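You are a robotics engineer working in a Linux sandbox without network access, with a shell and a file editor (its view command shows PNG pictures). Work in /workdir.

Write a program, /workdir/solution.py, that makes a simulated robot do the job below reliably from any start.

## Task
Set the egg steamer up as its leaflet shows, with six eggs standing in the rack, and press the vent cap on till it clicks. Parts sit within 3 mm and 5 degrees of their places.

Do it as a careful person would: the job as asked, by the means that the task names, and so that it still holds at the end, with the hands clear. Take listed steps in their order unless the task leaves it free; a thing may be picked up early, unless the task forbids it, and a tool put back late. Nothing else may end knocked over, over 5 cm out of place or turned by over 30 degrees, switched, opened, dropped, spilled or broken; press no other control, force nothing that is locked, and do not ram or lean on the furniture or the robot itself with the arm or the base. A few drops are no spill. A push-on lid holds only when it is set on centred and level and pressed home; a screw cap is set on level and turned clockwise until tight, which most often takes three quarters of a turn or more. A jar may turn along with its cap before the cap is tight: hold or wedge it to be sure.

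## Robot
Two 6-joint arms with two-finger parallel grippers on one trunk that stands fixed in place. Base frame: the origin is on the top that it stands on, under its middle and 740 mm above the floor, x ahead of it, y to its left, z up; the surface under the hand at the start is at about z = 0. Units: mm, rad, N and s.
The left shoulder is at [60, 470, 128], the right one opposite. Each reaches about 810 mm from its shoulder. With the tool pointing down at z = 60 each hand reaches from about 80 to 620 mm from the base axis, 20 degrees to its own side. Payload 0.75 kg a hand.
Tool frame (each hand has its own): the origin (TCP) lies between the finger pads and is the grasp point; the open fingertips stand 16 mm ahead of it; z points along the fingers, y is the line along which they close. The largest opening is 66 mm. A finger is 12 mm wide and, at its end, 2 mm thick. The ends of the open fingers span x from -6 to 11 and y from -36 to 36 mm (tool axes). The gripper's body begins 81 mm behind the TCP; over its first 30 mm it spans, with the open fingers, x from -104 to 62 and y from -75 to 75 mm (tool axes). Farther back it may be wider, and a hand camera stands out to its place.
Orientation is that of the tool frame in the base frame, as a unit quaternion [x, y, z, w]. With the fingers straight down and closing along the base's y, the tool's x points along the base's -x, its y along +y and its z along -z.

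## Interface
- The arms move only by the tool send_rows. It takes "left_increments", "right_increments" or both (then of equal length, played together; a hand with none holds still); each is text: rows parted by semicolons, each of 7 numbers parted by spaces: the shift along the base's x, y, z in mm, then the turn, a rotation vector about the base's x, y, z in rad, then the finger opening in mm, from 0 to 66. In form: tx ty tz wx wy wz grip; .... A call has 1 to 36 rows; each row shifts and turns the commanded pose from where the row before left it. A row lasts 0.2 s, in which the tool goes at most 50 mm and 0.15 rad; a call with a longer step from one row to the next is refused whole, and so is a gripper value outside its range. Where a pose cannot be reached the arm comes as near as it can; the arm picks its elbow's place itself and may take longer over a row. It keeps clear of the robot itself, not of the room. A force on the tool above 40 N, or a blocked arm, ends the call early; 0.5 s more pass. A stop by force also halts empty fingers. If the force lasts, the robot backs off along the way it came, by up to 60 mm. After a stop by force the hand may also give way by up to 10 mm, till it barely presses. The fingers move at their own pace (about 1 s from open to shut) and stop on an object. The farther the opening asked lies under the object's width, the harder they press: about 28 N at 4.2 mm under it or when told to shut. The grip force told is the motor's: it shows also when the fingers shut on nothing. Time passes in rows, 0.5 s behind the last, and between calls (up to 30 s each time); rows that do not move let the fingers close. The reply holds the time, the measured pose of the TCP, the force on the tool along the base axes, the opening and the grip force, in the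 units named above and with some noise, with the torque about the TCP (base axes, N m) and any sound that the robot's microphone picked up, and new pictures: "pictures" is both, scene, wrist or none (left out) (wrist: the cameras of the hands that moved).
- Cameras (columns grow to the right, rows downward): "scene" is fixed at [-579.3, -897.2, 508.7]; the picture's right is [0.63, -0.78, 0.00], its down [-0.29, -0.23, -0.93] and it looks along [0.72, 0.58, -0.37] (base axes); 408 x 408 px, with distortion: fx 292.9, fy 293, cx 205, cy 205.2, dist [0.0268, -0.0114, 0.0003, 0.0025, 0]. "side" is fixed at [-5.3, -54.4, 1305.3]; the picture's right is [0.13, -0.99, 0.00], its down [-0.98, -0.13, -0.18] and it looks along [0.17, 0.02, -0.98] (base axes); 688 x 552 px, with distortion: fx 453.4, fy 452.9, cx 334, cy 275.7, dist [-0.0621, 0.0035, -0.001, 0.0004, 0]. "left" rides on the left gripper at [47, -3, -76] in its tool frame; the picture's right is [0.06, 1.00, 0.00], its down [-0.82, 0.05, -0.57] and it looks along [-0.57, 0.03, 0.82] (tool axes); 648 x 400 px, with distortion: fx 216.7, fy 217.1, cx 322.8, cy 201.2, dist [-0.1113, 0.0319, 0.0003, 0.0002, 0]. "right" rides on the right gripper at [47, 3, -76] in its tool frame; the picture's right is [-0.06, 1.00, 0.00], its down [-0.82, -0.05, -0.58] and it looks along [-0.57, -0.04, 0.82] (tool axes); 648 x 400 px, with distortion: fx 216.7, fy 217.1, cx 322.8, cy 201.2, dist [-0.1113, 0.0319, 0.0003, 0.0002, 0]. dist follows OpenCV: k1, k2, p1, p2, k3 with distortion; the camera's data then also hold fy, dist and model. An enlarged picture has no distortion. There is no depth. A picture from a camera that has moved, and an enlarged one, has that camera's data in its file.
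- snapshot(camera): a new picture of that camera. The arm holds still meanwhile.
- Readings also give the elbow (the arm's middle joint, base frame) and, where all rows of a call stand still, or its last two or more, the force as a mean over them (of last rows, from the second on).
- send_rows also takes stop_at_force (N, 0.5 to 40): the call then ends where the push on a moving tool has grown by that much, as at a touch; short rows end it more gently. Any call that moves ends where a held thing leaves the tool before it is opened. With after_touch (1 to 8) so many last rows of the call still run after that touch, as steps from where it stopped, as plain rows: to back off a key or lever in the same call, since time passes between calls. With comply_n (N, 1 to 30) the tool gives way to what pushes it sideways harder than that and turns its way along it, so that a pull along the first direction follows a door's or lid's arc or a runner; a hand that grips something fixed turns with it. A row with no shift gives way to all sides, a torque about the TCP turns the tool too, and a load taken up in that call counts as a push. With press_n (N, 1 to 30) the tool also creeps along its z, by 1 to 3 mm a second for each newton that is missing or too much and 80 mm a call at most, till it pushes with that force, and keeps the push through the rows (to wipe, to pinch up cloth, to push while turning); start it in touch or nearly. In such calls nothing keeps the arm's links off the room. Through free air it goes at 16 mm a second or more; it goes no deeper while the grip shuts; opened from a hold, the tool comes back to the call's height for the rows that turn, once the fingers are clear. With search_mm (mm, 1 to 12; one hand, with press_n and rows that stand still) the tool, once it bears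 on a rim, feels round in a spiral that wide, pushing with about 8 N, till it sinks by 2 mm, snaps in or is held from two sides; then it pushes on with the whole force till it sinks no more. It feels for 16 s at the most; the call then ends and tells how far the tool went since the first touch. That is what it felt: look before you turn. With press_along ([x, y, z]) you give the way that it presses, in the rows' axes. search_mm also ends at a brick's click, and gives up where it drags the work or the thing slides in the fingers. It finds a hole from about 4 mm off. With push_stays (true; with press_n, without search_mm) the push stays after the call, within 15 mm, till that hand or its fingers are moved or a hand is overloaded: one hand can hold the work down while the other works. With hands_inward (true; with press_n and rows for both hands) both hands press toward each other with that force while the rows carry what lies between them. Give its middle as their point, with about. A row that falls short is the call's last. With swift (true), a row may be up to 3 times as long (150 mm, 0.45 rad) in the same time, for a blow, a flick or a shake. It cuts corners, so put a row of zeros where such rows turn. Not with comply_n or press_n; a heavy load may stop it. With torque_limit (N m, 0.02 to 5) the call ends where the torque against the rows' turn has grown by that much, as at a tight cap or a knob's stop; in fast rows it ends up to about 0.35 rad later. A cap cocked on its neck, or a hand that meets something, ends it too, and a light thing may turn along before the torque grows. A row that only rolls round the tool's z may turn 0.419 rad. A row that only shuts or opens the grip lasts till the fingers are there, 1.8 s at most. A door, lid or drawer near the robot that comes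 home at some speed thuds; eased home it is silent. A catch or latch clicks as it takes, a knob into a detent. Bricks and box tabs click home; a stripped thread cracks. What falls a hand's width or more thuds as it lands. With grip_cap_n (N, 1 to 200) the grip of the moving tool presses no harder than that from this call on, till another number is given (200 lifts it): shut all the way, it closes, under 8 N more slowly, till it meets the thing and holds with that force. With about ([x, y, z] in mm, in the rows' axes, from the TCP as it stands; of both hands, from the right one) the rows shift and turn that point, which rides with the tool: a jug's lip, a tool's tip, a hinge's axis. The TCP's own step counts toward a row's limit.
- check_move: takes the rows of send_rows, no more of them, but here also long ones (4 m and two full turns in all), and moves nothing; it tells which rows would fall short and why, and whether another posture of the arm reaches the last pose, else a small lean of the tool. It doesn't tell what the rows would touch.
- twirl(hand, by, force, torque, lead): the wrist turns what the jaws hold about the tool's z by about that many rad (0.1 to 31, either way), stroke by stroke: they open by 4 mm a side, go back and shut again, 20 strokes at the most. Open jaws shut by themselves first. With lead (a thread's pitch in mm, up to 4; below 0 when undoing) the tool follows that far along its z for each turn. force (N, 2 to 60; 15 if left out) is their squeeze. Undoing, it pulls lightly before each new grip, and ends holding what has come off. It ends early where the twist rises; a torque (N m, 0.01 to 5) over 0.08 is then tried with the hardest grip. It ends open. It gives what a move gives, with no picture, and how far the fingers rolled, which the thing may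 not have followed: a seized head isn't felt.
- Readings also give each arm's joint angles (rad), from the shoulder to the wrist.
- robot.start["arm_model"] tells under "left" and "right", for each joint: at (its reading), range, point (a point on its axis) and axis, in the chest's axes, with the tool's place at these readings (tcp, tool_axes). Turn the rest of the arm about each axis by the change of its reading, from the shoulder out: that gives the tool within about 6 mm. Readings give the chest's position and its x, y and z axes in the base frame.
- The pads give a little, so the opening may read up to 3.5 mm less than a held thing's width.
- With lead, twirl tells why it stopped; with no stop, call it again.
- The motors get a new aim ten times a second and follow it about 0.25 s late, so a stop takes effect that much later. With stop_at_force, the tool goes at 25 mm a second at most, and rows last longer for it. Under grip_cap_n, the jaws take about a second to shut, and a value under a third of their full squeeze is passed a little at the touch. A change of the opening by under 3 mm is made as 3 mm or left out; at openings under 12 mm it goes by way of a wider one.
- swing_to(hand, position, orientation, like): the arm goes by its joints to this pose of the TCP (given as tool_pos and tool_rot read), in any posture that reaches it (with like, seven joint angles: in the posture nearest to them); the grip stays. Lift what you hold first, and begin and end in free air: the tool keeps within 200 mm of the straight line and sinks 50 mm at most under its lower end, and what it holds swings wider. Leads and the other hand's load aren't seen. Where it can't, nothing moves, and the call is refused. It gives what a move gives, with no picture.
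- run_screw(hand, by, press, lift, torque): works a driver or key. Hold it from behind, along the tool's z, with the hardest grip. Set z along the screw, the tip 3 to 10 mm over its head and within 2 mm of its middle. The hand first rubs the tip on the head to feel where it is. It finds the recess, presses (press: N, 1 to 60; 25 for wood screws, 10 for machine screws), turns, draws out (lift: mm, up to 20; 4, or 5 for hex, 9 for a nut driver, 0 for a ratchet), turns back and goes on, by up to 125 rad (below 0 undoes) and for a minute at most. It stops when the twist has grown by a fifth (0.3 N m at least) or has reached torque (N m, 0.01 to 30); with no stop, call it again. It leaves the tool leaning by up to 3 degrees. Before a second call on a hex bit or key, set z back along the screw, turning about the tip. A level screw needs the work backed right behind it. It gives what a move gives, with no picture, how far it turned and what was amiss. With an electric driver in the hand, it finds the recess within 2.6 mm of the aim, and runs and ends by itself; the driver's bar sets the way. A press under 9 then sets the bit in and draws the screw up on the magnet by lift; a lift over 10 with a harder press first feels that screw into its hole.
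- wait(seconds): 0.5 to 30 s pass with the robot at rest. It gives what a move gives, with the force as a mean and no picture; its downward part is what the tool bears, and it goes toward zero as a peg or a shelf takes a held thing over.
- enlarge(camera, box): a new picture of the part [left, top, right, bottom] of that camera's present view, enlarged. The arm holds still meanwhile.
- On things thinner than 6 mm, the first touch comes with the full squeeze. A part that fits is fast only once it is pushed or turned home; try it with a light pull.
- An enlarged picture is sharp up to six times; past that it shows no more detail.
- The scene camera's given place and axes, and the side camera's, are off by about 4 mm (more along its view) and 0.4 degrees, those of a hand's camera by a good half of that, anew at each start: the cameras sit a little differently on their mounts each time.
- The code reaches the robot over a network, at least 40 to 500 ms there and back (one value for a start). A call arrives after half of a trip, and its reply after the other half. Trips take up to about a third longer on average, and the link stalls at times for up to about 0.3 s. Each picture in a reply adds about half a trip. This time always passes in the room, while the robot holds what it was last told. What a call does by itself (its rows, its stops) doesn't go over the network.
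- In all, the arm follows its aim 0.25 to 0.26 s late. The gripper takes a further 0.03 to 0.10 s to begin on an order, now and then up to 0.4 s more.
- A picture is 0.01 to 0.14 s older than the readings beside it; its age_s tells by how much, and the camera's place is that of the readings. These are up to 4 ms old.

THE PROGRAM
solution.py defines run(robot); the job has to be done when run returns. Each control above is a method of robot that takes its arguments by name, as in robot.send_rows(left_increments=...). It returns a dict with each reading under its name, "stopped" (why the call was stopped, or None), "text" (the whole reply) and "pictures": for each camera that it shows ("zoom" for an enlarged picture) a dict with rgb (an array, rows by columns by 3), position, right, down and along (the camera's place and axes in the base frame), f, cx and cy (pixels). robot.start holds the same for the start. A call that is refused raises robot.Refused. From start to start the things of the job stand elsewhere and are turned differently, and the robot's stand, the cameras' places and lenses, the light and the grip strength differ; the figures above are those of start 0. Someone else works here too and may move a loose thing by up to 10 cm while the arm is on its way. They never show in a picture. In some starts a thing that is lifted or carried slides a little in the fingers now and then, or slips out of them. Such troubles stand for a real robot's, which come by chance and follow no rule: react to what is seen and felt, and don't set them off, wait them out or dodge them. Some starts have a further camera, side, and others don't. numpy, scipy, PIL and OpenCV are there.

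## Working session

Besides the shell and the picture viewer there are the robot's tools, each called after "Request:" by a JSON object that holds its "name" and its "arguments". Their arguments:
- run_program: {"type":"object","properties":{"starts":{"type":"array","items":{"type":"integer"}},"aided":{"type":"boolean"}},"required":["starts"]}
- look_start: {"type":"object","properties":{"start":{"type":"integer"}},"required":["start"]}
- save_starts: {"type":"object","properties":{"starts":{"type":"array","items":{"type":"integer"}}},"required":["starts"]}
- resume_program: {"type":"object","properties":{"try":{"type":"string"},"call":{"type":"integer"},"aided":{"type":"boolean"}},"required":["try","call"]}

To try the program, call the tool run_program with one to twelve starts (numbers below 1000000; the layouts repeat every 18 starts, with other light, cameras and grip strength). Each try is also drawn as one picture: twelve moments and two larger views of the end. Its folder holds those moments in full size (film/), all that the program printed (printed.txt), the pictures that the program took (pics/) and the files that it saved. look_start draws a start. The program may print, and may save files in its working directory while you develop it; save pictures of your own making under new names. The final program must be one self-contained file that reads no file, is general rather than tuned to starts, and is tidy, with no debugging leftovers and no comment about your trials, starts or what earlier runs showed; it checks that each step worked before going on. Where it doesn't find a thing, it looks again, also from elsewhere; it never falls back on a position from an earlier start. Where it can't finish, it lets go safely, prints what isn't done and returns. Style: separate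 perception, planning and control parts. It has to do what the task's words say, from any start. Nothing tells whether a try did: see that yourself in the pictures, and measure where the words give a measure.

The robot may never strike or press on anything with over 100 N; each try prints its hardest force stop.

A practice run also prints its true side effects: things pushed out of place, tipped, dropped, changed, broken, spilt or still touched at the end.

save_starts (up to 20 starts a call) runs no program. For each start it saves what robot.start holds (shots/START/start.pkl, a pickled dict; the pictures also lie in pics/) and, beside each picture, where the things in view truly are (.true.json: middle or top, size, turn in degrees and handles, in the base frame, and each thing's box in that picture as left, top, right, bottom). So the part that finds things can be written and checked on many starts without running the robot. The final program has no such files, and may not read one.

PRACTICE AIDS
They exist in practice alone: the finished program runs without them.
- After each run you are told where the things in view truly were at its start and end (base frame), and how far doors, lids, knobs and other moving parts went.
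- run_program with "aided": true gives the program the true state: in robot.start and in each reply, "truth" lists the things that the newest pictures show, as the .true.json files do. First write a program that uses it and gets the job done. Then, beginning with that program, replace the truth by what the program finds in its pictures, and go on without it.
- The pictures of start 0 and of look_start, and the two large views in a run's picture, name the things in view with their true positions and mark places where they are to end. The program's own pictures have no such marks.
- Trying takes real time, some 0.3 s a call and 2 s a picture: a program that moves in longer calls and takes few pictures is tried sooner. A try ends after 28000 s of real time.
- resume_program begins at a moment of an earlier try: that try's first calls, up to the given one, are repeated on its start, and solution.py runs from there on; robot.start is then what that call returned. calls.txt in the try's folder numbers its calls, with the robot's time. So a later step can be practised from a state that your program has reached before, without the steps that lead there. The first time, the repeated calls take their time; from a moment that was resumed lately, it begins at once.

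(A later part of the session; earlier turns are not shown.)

View /workdir/runs/012_start3/film.png

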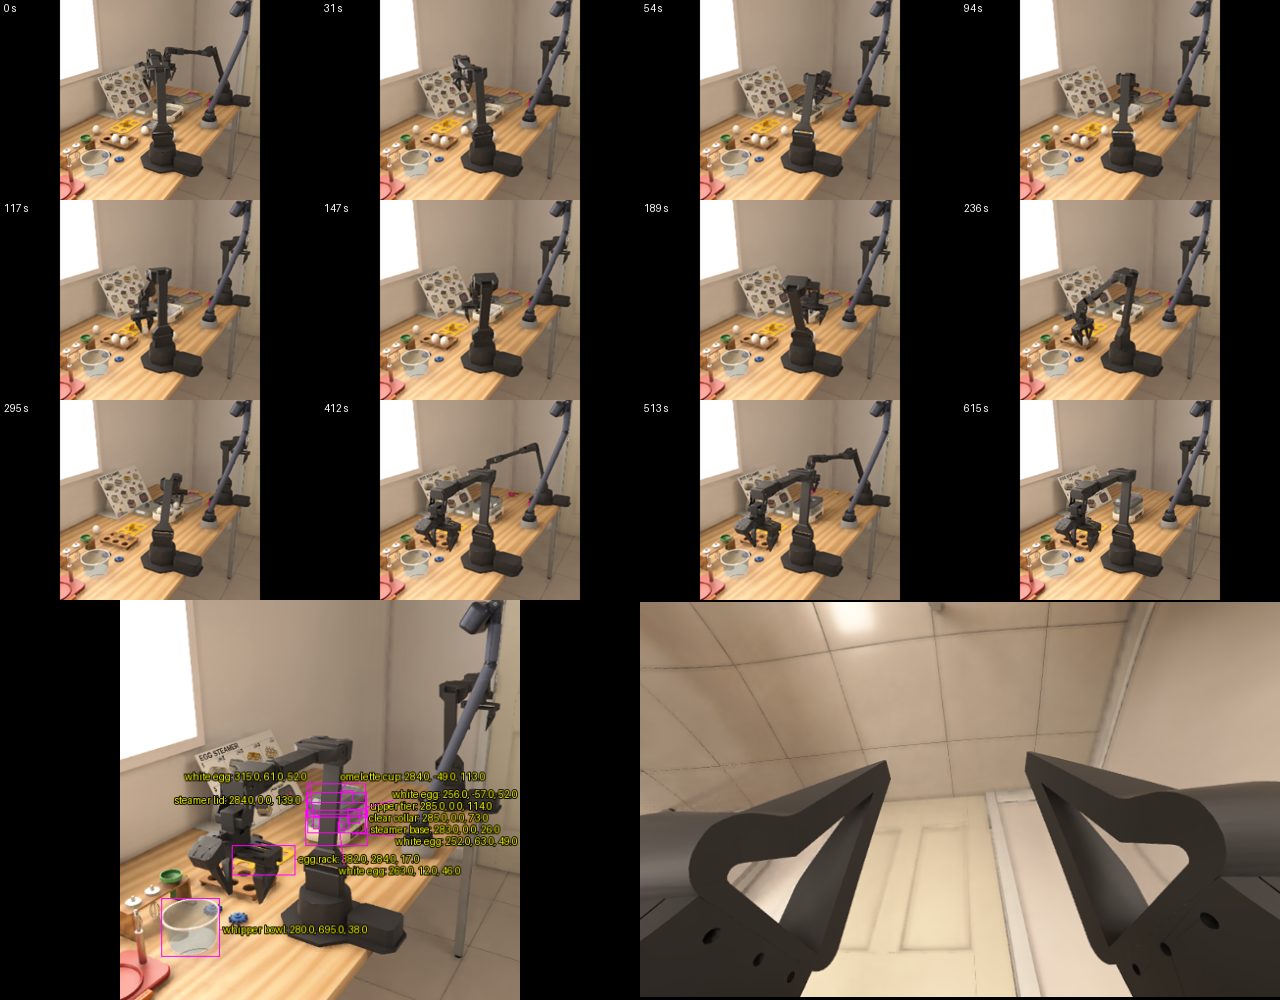

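```bash
cd /workdir && wc -l src/* && cat build.sh
```

```text
  111 src/00_geometry.py
  282 src/10_models.py
  187 src/20_fitting.py
  278 src/25_world.py
   60 src/30_eyes.py
  220 src/40_planning.py
  104 src/50_control.py
  135 src/60_job.py
 1377 total
#!/bin/bash
# build.sh [extra files]: concatenates src parts (and dev extras) into solution.py / dev/sol.py
cd /workdir
cat src/[0-9]*.py > dev/sol.py
cat src/[0-9]*.py "$@" > solution.py
```

```bash
cd /workdir && cat src/00_geometry.py src/10_models.py
```

```text
"""Set the egg steamer up as its leaflet shows.

Order of work: water dish, egg rack, six eggs, clear collar, upper tier, two
omelette cups, lid, vent cap (pressed on until it clicks).

The file has five parts:
  models      shapes of the steamer's parts, of the hand and of the arm
  perception  finds parts in pictures and fits their edges; one Kalman filter
              holds their poses together with the errors of arms and cameras
  planning    chooses hand, grasp and path, free of collisions
  control     moves the soft arms to within a millimetre and works the fingers
  job         picks, places and checks each part, and recovers from mishaps

Lengths are in mm, angles in rad. A pose is a 4 x 4 matrix. A twist is a shift
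and a rotation vector, six numbers, taken about a stated point.
"""
import itertools
from dataclasses import dataclass

import cv2
import numpy as np
from scipy.spatial.transform import Rotation

UP = np.array([0.0, 0.0, 1.0])


def pose(rotation=None, origin=(0, 0, 0)):
    out = np.eye(4)
    if rotation is not None:
        out[:3, :3] = rotation
    out[:3, 3] = origin
    return out


def inverse(frame):
    back = frame[:3, :3].T
    return pose(back, -back @ frame[:3, 3])


def apply(frame, points):
    return np.asarray(points) @ frame[:3, :3].T + frame[:3, 3]


def turn(vector):
    return cv2.Rodrigues(np.array(vector, float))[0]


def turn_y(angle):
    c, s = np.cos(angle), np.sin(angle)
    return np.array([[c, 0, s], [0, 1, 0], [-s, 0, c]])


def turn_z(angle):
    c, s = np.cos(angle), np.sin(angle)
    return np.array([[c, -s, 0], [s, c, 0], [0, 0, 1]])


def nudged(frame, twist):
    """The frame moved by a twist about its own origin, in its parent's axes."""
    return pose(turn(twist[3:]) @ frame[:3, :3], frame[:3, 3] + twist[:3])


def shifted(frame, shift):
    return pose(frame[:3, :3], frame[:3, 3] + shift)


def twist_between(start, end):
    spin = Rotation.from_matrix(end[:3, :3] @ start[:3, :3].T).as_rotvec()
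    return np.r_[end[:3, 3] - start[:3, 3], spin]


def lever(about, point):
    """Matrix that restates a twist about one point as a twist about another."""
    x, y, z = np.asarray(point, float) - about
    out = np.eye(6)
    out[:3, 3:] = [[0, z, -y], [-z, 0, x], [y, -x, 0]]
    return out


def in_parent_axes(frame):
    """Matrix that restates a twist in the frame's axes in those of its parent."""
    return np.kron(np.eye(2), frame[:3, :3])


def spread(across, up, tilt, yaw):
    """Covariance of a twist from its standard deviations."""
    return np.diag(np.square([across, across, up, tilt, tilt, yaw]))


def unit(vectors):
    return vectors / (np.linalg.norm(vectors, axis=-1, keepdims=True) + 1e-12)


def wrapped(angle, period=2 * np.pi):
    return (angle + period / 2) % period - period / 2


def heading(frame):
    return np.arctan2(frame[1, 0], frame[0, 0])


def lean(frame):
    """Angle between the frame's z axis and the vertical."""
    return np.arccos(np.clip(frame[2, 2], -1, 1))


def distance(a, b):
    """Horizontal distance between two poses."""
    return np.hypot(*(a[:2, 3] - b[:2, 3]))


# =============================================================================
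# Models
# =============================================================================

STACK_CORE = (64.0, 34.0)   # all the stacked parts are offsets of this rectangle


def ring(radius, z, core=(0, 0), at=(0, 0), step=3.0):
    """Points and tangents (n x 6) of a level outline, `radius` outside a rectangle."""
    points, normals = [], []
    for quarter, signs in enumerate(((1, 1), (-1, 1), (-1, -1), (1, -1))):
        count = max(4, int(radius * np.pi / 2 / step))
        angles = (quarter + (np.arange(count) + 0.5) / count) * np.pi / 2
        outward = np.c_[np.cos(angles), np.sin(angles)]
        corner = np.multiply(signs, core)
        points.append(corner + radius * outward)
        normals.append(outward)
        side = turn_z((quarter + 1) * np.pi / 2)[:2, :2]
        along = np.arange(step / 2, 2 * core[quarter % 2], step)
        points.append(corner + radius * side[:, 0] + along[:, None] * side[:, 1])
        normals.append(np.tile(side[:, 0], (len(along), 1)))
    points, normals = np.vstack(points) + at, np.vstack(normals)
    zeros = np.zeros(len(points))
    return np.c_[points, zeros + z, -normals[:, 1], normals[:, 0], zeros]


def rim(radius, z):
    return ring(radius, z, STACK_CORE, step=4.0)


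def line(start, end, step=1.5):
    """Points and tangents (n x 6) of a straight edge."""
    start, span = np.array(start, float), np.subtract(end, start)
    count = max(2, int(np.linalg.norm(span) / step))
    points = start + (np.arange(count)[:, None] + 0.5) / count * span
    return np.c_[points, np.tile(unit(span), (count, 1))]


class Solid:
    """A profile of (offset, height) corners swept round a rectangle or an axis."""

    CELL, BORDER = 0.25, 25.0

    def __init__(self, profile, core=(0, 0), holes=(), clear=False):
        self.profile = np.array(profile, float)
        self.core, self.holes, self.clear = core, holes, clear
        self.low = self.profile.min(0) - self.BORDER
        self.high = self.profile.max(0) + self.BORDER
        cells = np.ceil((self.high - self.low) / self.CELL).astype(int) + 1
        inside = np.zeros(cells[::-1], np.uint8)
        corners = np.round((self.profile - self.low) / self.CELL).astype(np.int32)
        cv2.fillPoly(inside, [corners], 1)
        outward, inward = (cv2.distanceTransform(mask, cv2.DIST_L2, 5)
                           for mask in (1 - inside, inside))
        self.field = (outward - inward) * self.CELL

    def clearance(self, points):
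        """Signed distance of points from the surface, below zero inside."""
        x = np.abs(points[..., 0]) - self.core[0]
        y = np.abs(points[..., 1]) - self.core[1]
        offset = np.hypot(np.maximum(x, 0), np.maximum(y, 0))
        u = np.clip(offset, self.low[0], self.high[0])
        v = np.clip(points[..., 2], self.low[1], self.high[1])
        gap = self.field[((v - self.low[1]) / self.CELL + 0.5).astype(int),
                         ((u - self.low[0]) / self.CELL + 0.5).astype(int)]
        gap = gap + np.hypot(offset - u, points[..., 2] - v)
        for hole_x, hole_y, radius in self.holes:
            gap = np.maximum(gap, radius - np.hypot(points[..., 0] - hole_x,
                                                    points[..., 1] - hole_y))
        return gap


def block(radius, bottom, top, **rest):
    return Solid([(-9, bottom), (radius, bottom), (radius, top), (-9, top)], **rest)


def lathe_outline(profile, eye):
    """Silhouette (n x 6) of a turned surface as seen from `eye`."""
    middle = (profile[1:] + profile[:-1]) / 2
    slope = unit(np.diff(profile, axis=0))
    angles = np.linspace(0, 2 * np.pi, 72, endpoint=False)
    outward = np.c_[np.cos(angles), np.sin(angles), np.zeros(len(angles))]
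    points = middle[:, None, :1] * outward + middle[:, None, 1:] * UP
    normals = slope[:, None, 1:] * outward - slope[:, None, :1] * UP
    facing = ((eye - points) * normals).sum(-1)
    found = []
    for axis in (0, 1):
        following = np.roll(facing, -1, axis)
        crossing = facing * following < 0
        if axis == 0:
            crossing[-1] = False
        share = (facing[crossing] / (facing - following)[crossing])[:, None]
        point, normal = (a[crossing] + share * (np.roll(a, -1, axis) - a)[crossing]
                         for a in (points, normals))
        found.append(np.c_[point, unit(np.cross(normal, point - eye))])
    return np.vstack(found)


class Kind:
    """Shape and look of one sort of part, in its own frame with z up."""

    def __init__(self, name, solids, edges=(), lathes=()):
        self.name, self.solids = name, solids
        self.edges = np.vstack(edges) if edges else np.zeros((0, 6))
        self.lathes = [np.array(profile, float) for profile in lathes]
        self.round = solids[0].core == (0, 0)
        self.skin = np.vstack([ring(max(radius, 1), z, solid.core, step=14)[:, :3]
                               for solid in solids for radius, z in self._corners(solid)])
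        self.bottom, self.top = self.skin[:, 2].min(), self.skin[:, 2].max()
        self.radius = np.hypot(*self.skin[:, :2].T).max()

    @staticmethod
    def _corners(solid):
        return solid.profile[::max(1, len(solid.profile) // 8)]

    def outline(self, eye):
        """All edges (n x 6) that may show from `eye`, hidden ones included."""
        return np.vstack([self.edges] + [lathe_outline(p, eye) for p in self.lathes])

    def clearance(self, points, opaque_only=False):
        gaps = [s.clearance(points) for s in self.solids if not (opaque_only and s.clear)]
        return np.min(gaps, 0) if gaps else np.full(points.shape[:-1], np.inf)


def egg_profile():
    angles = np.linspace(-np.pi / 2, np.pi / 2, 37)
    return np.c_[21.5 * np.cos(angles), np.where(angles < 0, 25.5, 30.5) * np.sin(angles)]


def wall(radius, bottom, top):
    return np.linspace((radius, bottom), (radius, top), int(top - bottom))


RACK_HOLES = [(x, y) for x in (0, -59, 59) for y in (-29, 29)]
TIER_HOLES = [(-50, 0), (50, 0)]

BASE = Kind(
    "steamer base",
    [Solid([(-9, 0), (43, 0), (43, 47), (40.5, 51), (36.3, 51), (33.75, 46.5), (33.75, 43.5),
            (23.5, 43.5), (21.75, 40), (21.75, 20), (-9, 20)], STACK_CORE)],
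    [rim(40.5, 51), rim(36.3, 51), rim(23.5, 43.5), ring(20.3, 20.3, (49.7, 19.7))])
DISH = Kind(
    "water dish",
    [Solid([(-9, 0), (16, 0), (20.5, 19), (18.3, 19), (14.2, 2), (-9, 2)], STACK_CORE)],
    [rim(20.5, 19), rim(18.3, 19), rim(14.2, 2)])
RACK = Kind(
    "egg rack",
    [block(29, 0, 3, core=STACK_CORE, holes=[(x, y, 18.7) for x, y in RACK_HOLES]),
     block(2.5, 3, 34, core=(22.5, 0))],
    [rim(29, 3)] + [ring(18.7, 3, at=hole) for hole in RACK_HOLES])
COLLAR = Kind(
    "clear collar",
    [Solid([(30, 0), (33, 0), (33, 55), (30, 55)], STACK_CORE, clear=True),
     Solid([(30, 55), (35.5, 55), (35.5, 60), (32.5, 60)], STACK_CORE)],
    [rim(35.5, 60), rim(32.5, 60)])
TIER = Kind(
    "upper tier",
    [Solid([(-9, 0), (29, 0), (29, 5), (37.5, 5), (37.5, 15), (35.5, 15), (33.5, 11.5),
            (33.5, 8), (-9, 8)], STACK_CORE, holes=[(x, y, 25.15) for x, y in TIER_HOLES]),
     block(2.5, 8, 35, core=(0, 22.5))],
    [rim(37.5, 15)] + [ring(25.15, 8, at=hole) for hole in TIER_HOLES]
    + [ring(3.8, 8, at=(x, y)) for x in (-16, 16) for y in (-46, 46)])
LID = Kind(
    "lid",
    [Solid([(30, 0), (33, 0), (33, 24), (18, 38), (-9, 38), (-9, 35), (17, 35), (30, 23)],
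           STACK_CORE, clear=True),
     block(16, 38, 53.6), block(7.5, 53.6, 63)],
    [rim(33, 24), rim(18, 38), rim(33, 0), ring(16, 53.6, step=1.5), ring(16, 38, step=1.5),
     ring(3.9, 63, step=1.0)],
    [wall(16, 39, 53)])
EGG = Kind("egg", [Solid(egg_profile())], lathes=[egg_profile()])
CUP = Kind(
    "omelette cup",
    [Solid([(-9, 0), (22, 0), (24, 8), (28, 8), (28, 26), (25.3, 26), (22, 3), (-9, 3)])],
    [ring(28, 26, step=2), ring(25.3, 26, step=2)], [wall(28, 10, 25)])
CAP = Kind(
    "vent cap", [block(15, 0, 16)], [ring(14.3, 16, step=1.5), ring(15, 0.5, step=1.5)],
    [wall(15, 1, 15)])

FINGERTIP = np.array([3.0, 0.0, 16.0])      # midway between the fingertips, in the tool frame


def finger_corners(side, opening, back):
    """Corners of a finger's section, `back` behind its tip, in the tool frame."""
    inner, outer = 0.07 * back, min(2.15 + 0.39 * back, 27)
    return np.array([(x, side * (opening / 2 + y), FINGERTIP[2] - back)
                     for x in (8.2 + 0.214 * back, -1.7 - 0.302 * back) for y in (inner, outer)])


def finger_edges(opening):
    """The fingertips' silhouette (n x 6) in the hand's own camera."""
    edges = []
    for side in (-1, 1):
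        tip, root = (finger_corners(side, opening, back) for back in (0, 35))
        edges += [line(tip[1], root[1]), line(tip[2], root[2]), line(tip[0], tip[2], 0.5)[:-5]]
    return np.vstack(edges)


def finger_hulls(opening):
    """Corners of convex pieces that together cover both fingers."""
    hulls = []
    for side in (-1, 1):
        hulls.append(np.vstack([finger_corners(side, opening, back) for back in (0, 55)]))
        hulls.append(np.array([(x, side * (opening / 2 + y), z) for y in (3, 28)
                               for x, z in ((-20, -39), (20, -39), (28, -48), (31, -56),
                                            (24, -76), (-20, -90))]))
    return hulls


def hand_skin(opening):
    """Points on the fingers and the gripper's body, in the tool frame."""
    points = []
    for side, back in itertools.product((-1, 1), (0, 4, 8, 13, 19, 26, 35, 45, 57, 70, 85)):
        corners = finger_corners(side, opening, back)
        points += [corners, (corners[:2] + corners[2:]) / 2]
    boxes = (((-25, 0, 25), np.linspace(-75, 75, 7), (-81, -110)),      # rail
             ((45, 62), (-10, 10), (-72, -95)),                         # hand camera
             ((-60, -82, -104), (-25, 0, 25), (-95, -140)),             # camera bracket
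             ((-35, 35), (-35, 35), (-150, -200)))                      # wrist
    return np.vstack(points + [list(itertools.product(*box)) for box in boxes])


class Linkage:
    """Kinematics of one arm: waist, shoulder, elbow, forearm roll, pitch, tool roll.

    The angles are those of a z-y-y-z-y-z chain that points straight up at zero.
    """

    def __init__(self, start, hand):
        model = start["arm_model"][hand]
        moving = [0, 1, 3, 4, 5, 6]
        chest = np.round(start["chest position"])
        points = np.array(model["point"])[moving] + chest
        self.start_tool = pose(Rotation.from_matrix(np.transpose(model["tool_axes"])).as_matrix(),
                               model["tcp"] + chest)
        self.shoulder = points[1]
        chain = [points[1], points[2], points[4], self.start_tool[:3, 3]]
        self.lengths = np.linalg.norm(np.diff(chain, axis=0), axis=1)
        self.limits = np.array(model["range"])[moving]
        bias = self.solve(self.start_tool) - np.array(model["at"])[moving]
        self.limits[[1, 2, 4]] += bias[[1, 2, 4], None]

    def frames(self, q):
        """The tool's pose, the joints' axes and a point on each."""
        rotation, point, axes, points = np.eye(3), self.shoulder, [], []
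        links = (0, self.lengths[0], self.lengths[1], 0, 0, self.lengths[2])
        for angle, rolls, link in zip(q, (True, False, False, True, False, True), links):
            axes.append(rotation[:, 2 if rolls else 1])
            points.append(point)
            rotation = rotation @ (turn_z(angle) if rolls else turn_y(angle))
            point = point + link * rotation[:, 2]
        return pose(rotation, point), np.array(axes), np.array(points)

    def tool(self, q):
        return self.frames(q)[0]

    def jacobian(self, q):
        """Twist about the tool's origin for a unit turn of each joint."""
        tool, axes, points = self.frames(q)
        return np.vstack([np.cross(axes, tool[:3, 3] - points).T, axes.T])

    def solve(self, tool):
        """Joint angles for a tool pose; out of reach, the arm is stretched toward it."""
        upper, fore, hand = self.lengths
        x, y, z = tool[:3, 3] - hand * tool[:3, 2] - self.shoulder
        reach = np.hypot(x, y)
        cosine = (reach ** 2 + z ** 2 - upper ** 2 - fore ** 2) / (2 * upper * fore)
        elbow = np.arccos(np.clip(cosine, -1, 1))
        waist = np.arctan2(y, x)
        shoulder = np.arctan2(reach, z) - np.arctan2(fore * np.sin(elbow),
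                                                     upper + fore * np.cos(elbow))
        wrist = (turn_z(waist) @ turn_y(shoulder + elbow)).T @ tool[:3, :3]
        return np.array([waist, shoulder, elbow, np.arctan2(wrist[1, 2], wrist[0, 2]),
                         np.arccos(np.clip(wrist[2, 2], -1, 1)),
                         np.arctan2(wrist[2, 1], -wrist[2, 0])])

    def margin(self, q):
        """How far a posture is from the joints' limits and from singular postures."""
        return min((q - self.limits[:, 0]).min(), (self.limits[:, 1] - q).min(),
                   q[2] - 0.2, q[4] - 0.25, 1.9 - abs(q[3]))
```

```bash
cd /workdir && cat src/20_fitting.py src/25_world.py
```

```text
# =============================================================================
# Perception: pictures and edge fitting
# =============================================================================

def edge_field(rgb, blur=1.0):
    """Colour gradients of a picture (6 channels) and the level of their noise."""
    tones = cv2.GaussianBlur(16 * np.sqrt(rgb.astype(np.float32) + 8), (0, 0), blur)
    gradients = np.dstack([cv2.Sobel(tones, -1, 1, 0), cv2.Sobel(tones, -1, 0, 1)]) / 8
    strength = np.linalg.norm(gradients[::3, ::3], axis=2)
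    return gradients, max(1.5, 2.0 * np.median(strength[strength > 0]))


def direction_field(gradients, noise):
    """Edge direction at each pixel as (cos, sin) of twice its angle, faded where weak."""
    gx, gy = gradients[..., :3], gradients[..., 3:]
    field = np.dstack([(gx * gx - gy * gy).sum(2), 2 * (gx * gy).sum(2)])
    return field / (np.linalg.norm(field, axis=2, keepdims=True) + np.float32(2 * noise ** 2))


def sample(image, pixels):
    """Values of an image of any number of channels at a 2-D grid of pixel positions."""
    grid = pixels.astype(np.float32)
    return np.dstack([cv2.remap(image[..., i:i + 3], grid, None, cv2.INTER_LINEAR)
                      for i in range(0, image.shape[2], 3)])


class Picture:
    """One picture with its lens. `given` is the camera's pose as the robot reads it."""

    def __init__(self, camera, data):
        self.camera, self.rgb = camera, data["rgb"]
        self.size = np.array(self.rgb.shape[1::-1])
        self.focal = np.array([data["f"], data.get("fy", data["f"])])
        self.centre = np.array([data["cx"], data["cy"]])
        self.lens = np.array(data.get("dist", np.zeros(5)), float)
        axes = np.transpose([data["right"], data["down"], data["along"]])
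        self.given = pose(Rotation.from_matrix(axes).as_matrix(), data["position"])
        self._edges, self._directions = None, {}

    def project(self, points):
        """Pixels of points given in the camera's frame."""
        flat = np.clip(points[..., :2] / np.maximum(points[..., 2:], 1e-3), -3, 3)
        x, y = flat[..., 0], flat[..., 1]
        k1, k2, p1, p2, k3 = self.lens
        r2 = x * x + y * y
        gain = 1 + r2 * (k1 + r2 * (k2 + r2 * k3))
        bent = np.stack([x * gain + 2 * p1 * x * y + p2 * (r2 + 2 * x * x),
                         y * gain + p1 * (r2 + 2 * y * y) + 2 * p2 * x * y], -1)
        return bent * self.focal + self.centre

    def shows(self, points, border=3):
        pixels = self.project(points)
        inside = ((pixels > border) & (pixels < self.size - 1 - border)).all(-1)
        return inside & (points[..., 2] > 10)

    @property
    def edges(self):
        if self._edges is None:
            self._edges = edge_field(self.rgb)
        return self._edges

    def directions(self, blur):
        if blur not in self._directions:
            self._directions[blur] = cv2.GaussianBlur(direction_field(*self.edges), (0, 0), blur)
        return self._directions[blur]


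@dataclass
class Fit:
    """Result of an edge fit, as a twist of the thing about its origin."""
    twist: np.ndarray       # best guess, prior included
    weight: np.ndarray      # information matrix of the picture alone
    pull: np.ndarray        # information vector of the picture alone
    score: float            # how much of the visible outline lies on edges, 0 to 1
    seen: float             # how much of the outline was in view, 0 to 1


class EdgeFitter:
    """Fits the pose of an outline to the edges of one picture."""

    HYPOTHESES = 6000
    FLOOR = spread(0.12, 0.2, 0.002, 0.001)     # no fit is trusted further than this

    def __init__(self, picture, camera_pose):
        self.picture = picture
        self.to_camera = inverse(camera_pose)

    def fit(self, outline_at, start, prior):
        """`outline_at(pose)` gives the visible edges (n x 6, own frame) and their share."""
        edges, _ = outline_at(start)
        if len(edges) < 12:
            return None
        firmness = np.linalg.inv(prior)
        fits = [self._refine(outline_at, start, firmness, guess)
                for guess in self._search(edges[::len(edges) // 160 + 1], start, prior)]
        return max(filter(None, fits), default=None,
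                   key=lambda fit: fit.score - 0.002 * fit.twist @ firmness @ fit.twist)

    def _refine(self, outline_at, start, firmness, twist):
        """Robust least squares on the distances to the nearest edges."""
        for number, window in enumerate((6, 4, 3, 3, 2.5, 2.5)):
            if number in (0, 3):
                edges, seen = outline_at(nudged(start, twist))
                if len(edges) < 12:
                    return None
            pixels, normals, motion, scale = self._image(edges, nudged(start, twist))
            slopes = np.einsum("ni,nij->nj", normals, motion)
            window = window * np.maximum(1, 0.4 * scale)
            offsets, strength = self._nearest_edges(pixels, normals, window)
            wanted = offsets + slopes @ twist
            variance = (0.3 ** 2 + (0.25 * scale) ** 2) * max(1, len(edges) / 20)
            for _ in range(4):
                misfit = wanted - slopes @ twist
                trust = strength / (1 + (misfit / (0.3 * window)) ** 2) / variance
                weight, pull = (slopes.T * trust) @ slopes, (slopes.T * trust) @ wanted
                twist = np.linalg.solve(weight + firmness, pull)
        score = np.mean(strength * np.exp(-(misfit / (0.55 * window)) ** 2))
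        damping = np.linalg.inv(np.eye(6) + weight @ self.FLOOR)
        return Fit(twist, damping @ weight, damping @ pull, score, seen)

    def _image(self, edges, frame):
        """Pixels, normals, pixel motion for a twist, and pixels per mm of edge points."""
        def pixels_of(points):
            return self.picture.project(apply(self.to_camera, points))

        points = apply(frame, edges[:, :3])
        pixels = pixels_of(points)
        shift = np.stack([pixels_of(points + 0.01 * axis) - pixels for axis in np.eye(3)], -1) * 100
        along = unit(np.einsum("nij,nj->ni", shift, edges[:, 3:] @ frame[:3, :3].T))
        spin = np.cross((points - frame[:3, 3])[:, None], shift)
        scale = self.picture.focal[0] / np.maximum(apply(self.to_camera, points)[:, 2], 10)
        return pixels, np.c_[-along[:, 1], along[:, 0]], np.concatenate([shift, spin], -1), scale

    def _search(self, edges, start, prior):
        """A few promising twists from grids over the prior, from coarse to fine."""
        _, normals, motion, _ = self._image(edges, start)
        root = np.linalg.cholesky(prior)
        effect = np.einsum("ni,nij->nj", normals, motion) @ root / np.sqrt(len(edges))
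        _, pixels_per_sigma, modes = np.linalg.svd(effect, full_matrices=False)
        pixels_per_sigma = np.maximum(pixels_per_sigma, 1e-6)
        to_twist = root @ modes.T / pixels_per_sigma     # from a shift of the outline in pixels

        def ranked(middle, reach, blur):
            steps = np.floor(reach / (1.6 * blur))
            grid = 1.6 * blur * np.array(
                list(itertools.product(*(np.arange(-n, n + 1) for n in steps))))
            pixels, normals, motion, _ = self._image(edges, nudged(start, to_twist @ middle))
            moved = (grid @ (motion @ to_twist).reshape(-1, 6).T).reshape(len(grid), -1, 2)
            field = sample(self.picture.directions(blur), pixels + moved)
            doubled = np.c_[normals[:, 0] ** 2 - normals[:, 1] ** 2, 2 * normals.prod(1)]
            match = field.reshape(len(grid), -1) @ doubled.ravel() / len(edges)
            unlikely = np.square((middle + grid) / pixels_per_sigma).sum(1)
            return middle + grid[np.argsort(0.004 / blur * unlikely - match)]

        reach, coarsest = 3 * pixels_per_sigma, 1.0
        while np.prod(2 * np.floor(reach / (1.6 * coarsest)) + 1) > self.HYPOTHESES:
            coarsest *= 1.5
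        guesses, rest = [], ranked(np.zeros(6), reach, coarsest)
        while len(rest) and len(guesses) < (5 if coarsest > 2 else 2):
            best, blur = rest[0], coarsest
            rest = rest[np.abs(rest - best).max(1) > 3.3 * coarsest]
            while blur > 1.0:
                blur = max(1.0, blur / 1.5 ** 2)
                near = np.where(np.arange(6) < 3, 4.9, 1.7) * blur
                best = ranked(best, np.minimum(reach, near), blur)[0]
            guesses.append(to_twist @ best)
        return guesses

    def _nearest_edges(self, pixels, normals, window):
        """Offset along each normal to the most plausible edge, and that edge's strength."""
        gradients, noise = self.picture.edges
        steps = np.linspace(-1, 1, 21)
        found = sample(gradients, pixels[:, None] + (window[:, None] * steps)[..., None]
                       * normals[:, None])
        nx, ny = normals[:, None, :1], normals[:, None, 1:]
        across = np.linalg.norm(found[..., :3] * nx + found[..., 3:] * ny, axis=2)
        along = np.linalg.norm(found[..., :3] * ny - found[..., 3:] * nx, axis=2)
        before, here, after = across[:, :-2], across[:, 1:-1], across[:, 2:]
        crisp = np.maximum(here - along[:, 1:-1], 0) * ((here >= before) & (here > after))
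        strength = crisp ** 2 / (crisp ** 2 + noise ** 2)
        appeal = crisp / (crisp + noise) * np.exp(-1.5 * steps[1:-1] ** 2)
        pick = np.arange(len(pixels)), np.argmax(appeal, 1)
        curve = np.minimum(before[pick] - 2 * here[pick] + after[pick], -1e-6)
        fine = np.clip(0.5 * (before[pick] - after[pick]) / curve, -1, 1)
        return (steps[1:-1][pick[1]] + 0.1 * fine) * window, strength[pick]


# =============================================================================
# Perception: the estimate of the world
# =============================================================================

class Thing:
    """One part. `local` is its pose in the base frame, or in the tool frame when held."""

    def __init__(self, kind, local, slot):
        self.kind, self.local, self.slot = kind, local, slot
        self.holder = None
        self.seated = False


class ArmEstimate:
    """Where one arm's tool and camera truly are, given its joint readings.

    The errors are slices of the filter's state: offsets of the joints, their sag
    under gravity, the seat of the arm and of its camera, and a residue that is
    forgotten as the arm travels.
    """

    JOINTS, SAG, MOUNT, CAMERA, RESIDUE = (slice(0, 6), slice(6, 9), slice(9, 15),
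                                           slice(15, 21), slice(21, 27))
    RESIDUE_SIGMA = np.array([0.5, 0.5, 0.5, 0.003, 0.003, 0.002])
    SIGMA = np.r_[[0.025] * 6, [0.012] * 3, [1.5] * 3, [0.004] * 3, [2.5] * 3, [0.004] * 3,
                  RESIDUE_SIGMA]

    def __init__(self, start, hand, errors, slot):
        self.linkage = Linkage(start, hand)
        self.errors, self.slot = errors, slot
        given = Picture(hand, start["pictures"][hand]).given
        self.camera_seat = inverse(self.linkage.start_tool) @ given
        self.q = self.linkage.solve(self.linkage.start_tool)
        self.opening = start[hand + "_width"]

    @staticmethod
    def _loads(q):
        """Rough gravity torque on the three pitch joints, as a 6 x 3 matrix."""
        upper, fore = np.sin(q[1]), np.sin(q[1] + q[2])
        hand = fore * np.cos(q[4]) + np.cos(q[1] + q[2]) * np.sin(q[4]) * np.cos(q[3])
        loads = np.zeros((6, 3))
        loads[1, 0], loads[2, 1], loads[4, 2] = upper + 0.7 * fore, fore + 0.3 * hand, hand
        return loads

    def _true_joints(self, q):
        return q + self.errors[self.JOINTS] + self._loads(q) @ self.errors[self.SAG]

    def _mount(self):
        shoulder = pose(origin=self.linkage.shoulder)
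        return nudged(shoulder, self.errors[self.MOUNT]) @ inverse(shoulder)

    def tool(self, q=None):
        joints = self._true_joints(self.q if q is None else q)
        return nudged(self._mount() @ self.linkage.tool(joints), self.errors[self.RESIDUE])

    def camera(self, q=None):
        return self.tool(q) @ nudged(self.camera_seat, self.errors[self.CAMERA])

    def solve(self, tool):
        """The joint readings at which the tool truly has this pose."""
        joints = self.linkage.solve(inverse(self._mount()) @ nudged(tool, -self.errors[self.RESIDUE]))
        q = joints
        for _ in range(2):
            q = q + joints - self._true_joints(q)
        return q

    def tool_slopes(self, point):
        """Twist of the tool, about a point, for a unit change of each error."""
        origin = self.tool()[:3, 3]
        joints = lever(origin, point) @ self.linkage.jacobian(self._true_joints(self.q))
        return np.c_[joints, joints @ self._loads(self.q), lever(self.linkage.shoulder, point),
                     np.zeros((6, 6)), lever(origin, point)]

    def camera_slopes(self, point):
        slopes = self.tool_slopes(point)
        slopes[:, self.CAMERA] = lever(self.camera()[:3, 3], point) @ in_parent_axes(self.tool())
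        return slopes


class World:
    """Kalman filter over the errors of arms and fixed cameras and the poses of things."""

    MOST_THINGS = 24
    FIXED_CAMERA_SIGMA = np.array([5, 5, 8, 0.007, 0.007, 0.007])

    def __init__(self, start):
        arm_size = len(ArmEstimate.SIGMA)
        sigmas = np.r_[ArmEstimate.SIGMA, ArmEstimate.SIGMA, self.FIXED_CAMERA_SIGMA,
                       self.FIXED_CAMERA_SIGMA, np.ones(6 * self.MOST_THINGS)]
        self.errors, self.covariance = np.zeros(len(sigmas)), np.diag(sigmas ** 2)
        self.arms = {}
        for number, hand in enumerate(("left", "right")):
            slot = slice(number * arm_size, (number + 1) * arm_size)
            self.arms[hand] = ArmEstimate(start, hand, self.errors[slot], slot)
        slots = [slice(i, i + 6) for i in range(2 * arm_size, len(sigmas), 6)]
        self.fixed_cameras = {"side": slots[0], "scene": slots[1]}
        self.free_slots = slots[2:]
        self.things = []

    # ---- bookkeeping

    def add(self, kind, frame, doubt):
        thing = Thing(kind, frame, self.free_slots.pop())
        self.things.append(thing)
        self.restart(thing, frame, doubt)
        return thing

    def forget(self, thing):
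        self.things.remove(thing)
        self.free_slots.append(thing.slot)

    def restart(self, thing, local, doubt, holder=None):
        """Give a thing a new pose that owes nothing to earlier pictures."""
        thing.local, thing.holder = local, holder
        self.covariance[thing.slot], self.covariance[:, thing.slot] = 0, 0
        self.covariance[thing.slot, thing.slot] = doubt

    def loosen(self, thing, doubt):
        self.covariance[thing.slot, thing.slot] += doubt

    def all_of(self, kind):
        return [thing for thing in self.things if thing.kind is kind]

    def pose_of(self, thing):
        return self.arms[thing.holder].tool() @ thing.local if thing.holder else thing.local

    def arm_moved(self, hand, q):
        """Take a new joint reading; the arm's residue fades with the way it has gone."""
        arm = self.arms[hand]
        way = twist_between(arm.linkage.tool(arm.q), arm.linkage.tool(q))
        kept = np.exp(-(np.linalg.norm(way[:3]) + 200 * np.linalg.norm(way[3:])) / 200)
        part = slice(arm.slot.start + arm.RESIDUE.start, arm.slot.stop)
        self.errors[part] *= kept
        self.covariance[part] *= kept
        self.covariance[:, part] *= kept
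        self.covariance[part, part] += (1 - kept ** 2) * np.diag(arm.RESIDUE_SIGMA ** 2)
        arm.q = q

    # ---- what a camera sees

    def camera_pose(self, picture):
        if picture.camera in self.arms:
            return self.arms[picture.camera].camera()
        return nudged(picture.given, self.errors[self.fixed_cameras[picture.camera]])

    def behind_fingers(self, hand, points):
        """Which points the fingers hide from the hand's own camera."""
        arm = self.arms[hand]
        to_camera = inverse(arm.camera())
        seen = apply(to_camera, points)
        flat = seen[:, :2] / np.maximum(seen[:, 2:], 1)
        hidden = np.zeros(len(points), bool)
        for corners in finger_hulls(arm.opening):
            corners = apply(to_camera @ arm.tool(), corners)
            hull = cv2.convexHull(np.float32(corners[:, :2] / np.maximum(corners[:, 2:], 3)))[:, 0]
            sides = unit(np.roll(hull, -1, 0) - hull)
            outside = (flat[:, None] - hull) * np.c_[sides[:, 1], -sides[:, 0]]
            hidden |= outside.sum(2).max(1) < 0.025
        return hidden

    def in_view(self, picture, points, bodies):
        """Which points show in a picture; `bodies` are (kind, pose) pairs that may hide them."""
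        camera = self.camera_pose(picture)
        shown = picture.shows(apply(inverse(camera), points))
        if picture.camera in self.arms:
            shown &= ~self.behind_fingers(picture.camera, points)
        steps = np.r_[np.arange(1.5, 30, 1.5), np.arange(30, 150, 2.5)]
        for kind, frame in bodies:
            starts = apply(inverse(frame), points[shown])
            toward = apply(inverse(frame), camera[:3, 3]) - starts
            rays = starts[:, None] + steps[:, None] * unit(toward)[:, None]
            near = ((np.hypot(rays[..., 0], rays[..., 1]) < kind.radius)
                    & (rays[..., 2] > kind.bottom) & (rays[..., 2] < kind.top)
                    & (steps < np.linalg.norm(toward, axis=1)[:, None]))
            near[near] = kind.clearance(rays[near], opaque_only=True) < -0.6
            shown[shown] = ~near.any(1)
        return shown

    def bodies_near(self, frame, reach, but=None):
        poses = [(thing.kind, self.pose_of(thing)) for thing in self.things if thing is not but]
        return [(kind, other) for kind, other in poses
                if distance(other, frame) < reach + kind.radius]

    def visible_outline(self, picture, kind, frame, bodies):
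        """The visible edges of a part, and their share of those that face the camera."""
        eye = apply(inverse(frame), self.camera_pose(picture)[:3, 3])
        edges = kind.outline(eye)
        shown = self.in_view(picture, apply(frame, edges[:, :3]), [(kind, frame)] + bodies)
        return edges[shown], shown.mean()

    # ---- measuring

    def _slopes(self, picture, point, thing=None):
        """Twist about `point` of a thing against the camera, for each entry of the state."""
        slopes = np.zeros((6, len(self.errors)))
        if picture.camera in self.arms:
            arm = self.arms[picture.camera]
            slopes[:, arm.slot] = -arm.camera_slopes(point)
        else:
            slopes[:, self.fixed_cameras[picture.camera]] = -lever(picture.given[:3, 3], point)
        if thing and thing.holder:
            arm = self.arms[thing.holder]
            slopes[:, arm.slot] += arm.tool_slopes(point)
            slopes[:, thing.slot] = in_parent_axes(arm.tool())
        elif thing:
            slopes[:, thing.slot] = np.eye(6)
        return slopes

    def _update(self, slopes, fit):
        cross = self.covariance @ slopes.T
        gain = cross @ np.linalg.inv(np.eye(6) + fit.weight @ slopes @ cross)
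        self.errors += gain @ fit.pull
        self.covariance -= gain @ fit.weight @ cross.T
        self.covariance = (self.covariance + self.covariance.T) / 2
        for thing in self.things:
            thing.local = nudged(thing.local, self.errors[thing.slot])
            self.errors[thing.slot] = 0

    def _fit(self, picture, kind, frame, prior, but=None):
        bodies = self.bodies_near(frame, kind.radius + 70, but)
        fitter = EdgeFitter(picture, self.camera_pose(picture))
        return fitter.fit(lambda at: self.visible_outline(picture, kind, at, bodies), frame,
                          prior + EdgeFitter.FLOOR)

    def doubt_in(self, picture, thing):
        """Covariance of a thing's pose against the camera."""
        slopes = self._slopes(picture, self.pose_of(thing)[:3, 3], thing)
        return slopes @ self.covariance @ slopes.T

    def measure(self, picture, thing):
        """Fit a known thing in a picture, without taking the result in."""
        return self._fit(picture, thing.kind, self.pose_of(thing), self.doubt_in(picture, thing),
                         thing)

    def accept(self, picture, thing, fit):
        self._update(self._slopes(picture, self.pose_of(thing)[:3, 3], thing), fit)

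    def try_out(self, picture, kind, frame, doubt, but=None):
        """Fit a part that is only guessed to be at a pose."""
        slopes = self._slopes(picture, frame[:3, 3])
        return self._fit(picture, kind, frame, doubt + slopes @ self.covariance @ slopes.T, but)

    def sight_landmarks(self, picture, things):
        """Learn where a camera is from several things at once, taken as one rigid outline."""
        camera = self.camera_pose(picture)
        edges = []
        for thing in things:
            local, _ = self.visible_outline(picture, thing.kind, thing.local, [])
            edges.append(np.c_[apply(thing.local, local[:, :3]), local[:, 3:] @ thing.local[:3, :3].T])
        edges = np.vstack(edges)
        if not len(edges):
            return None
        middle = edges[:, :3].mean(0)
        edges[:, :3] -= middle
        slopes = self._slopes(picture, middle)
        nearest = min(things, key=lambda thing: distance(thing.local, pose(origin=middle)))
        slopes[:, nearest.slot] = lever(nearest.local[:3, 3], middle)
        fit = EdgeFitter(picture, camera).fit(
            lambda at: (edges, 1.0), pose(origin=middle),
            slopes @ self.covariance @ slopes.T + EdgeFitter.FLOOR)
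        if fit and fit.score > 0.4:
            damping = np.linalg.inv(np.eye(6) + fit.weight @ spread(1.5, 1.5, 0.006, 0.006))
            self._update(slopes, Fit(fit.twist, damping @ fit.weight, damping @ fit.pull, 0, 0))
        return fit

    def sight_fingers(self, picture):
        """Learn how a hand camera sits from where its own fingertips show."""
        arm = self.arms[picture.camera]
        tool, edges = arm.tool(), finger_edges(arm.opening)
        slopes = self._slopes(picture, tool[:3, 3])
        slopes[:, arm.slot] += arm.tool_slopes(tool[:3, 3])
        fit = EdgeFitter(picture, arm.camera()).fit(
            lambda at: (edges, 1.0), tool, slopes @ self.covariance @ slopes.T + EdgeFitter.FLOOR)
        if fit.score > 0.55:
            self._update(slopes, fit)
        return fit
```

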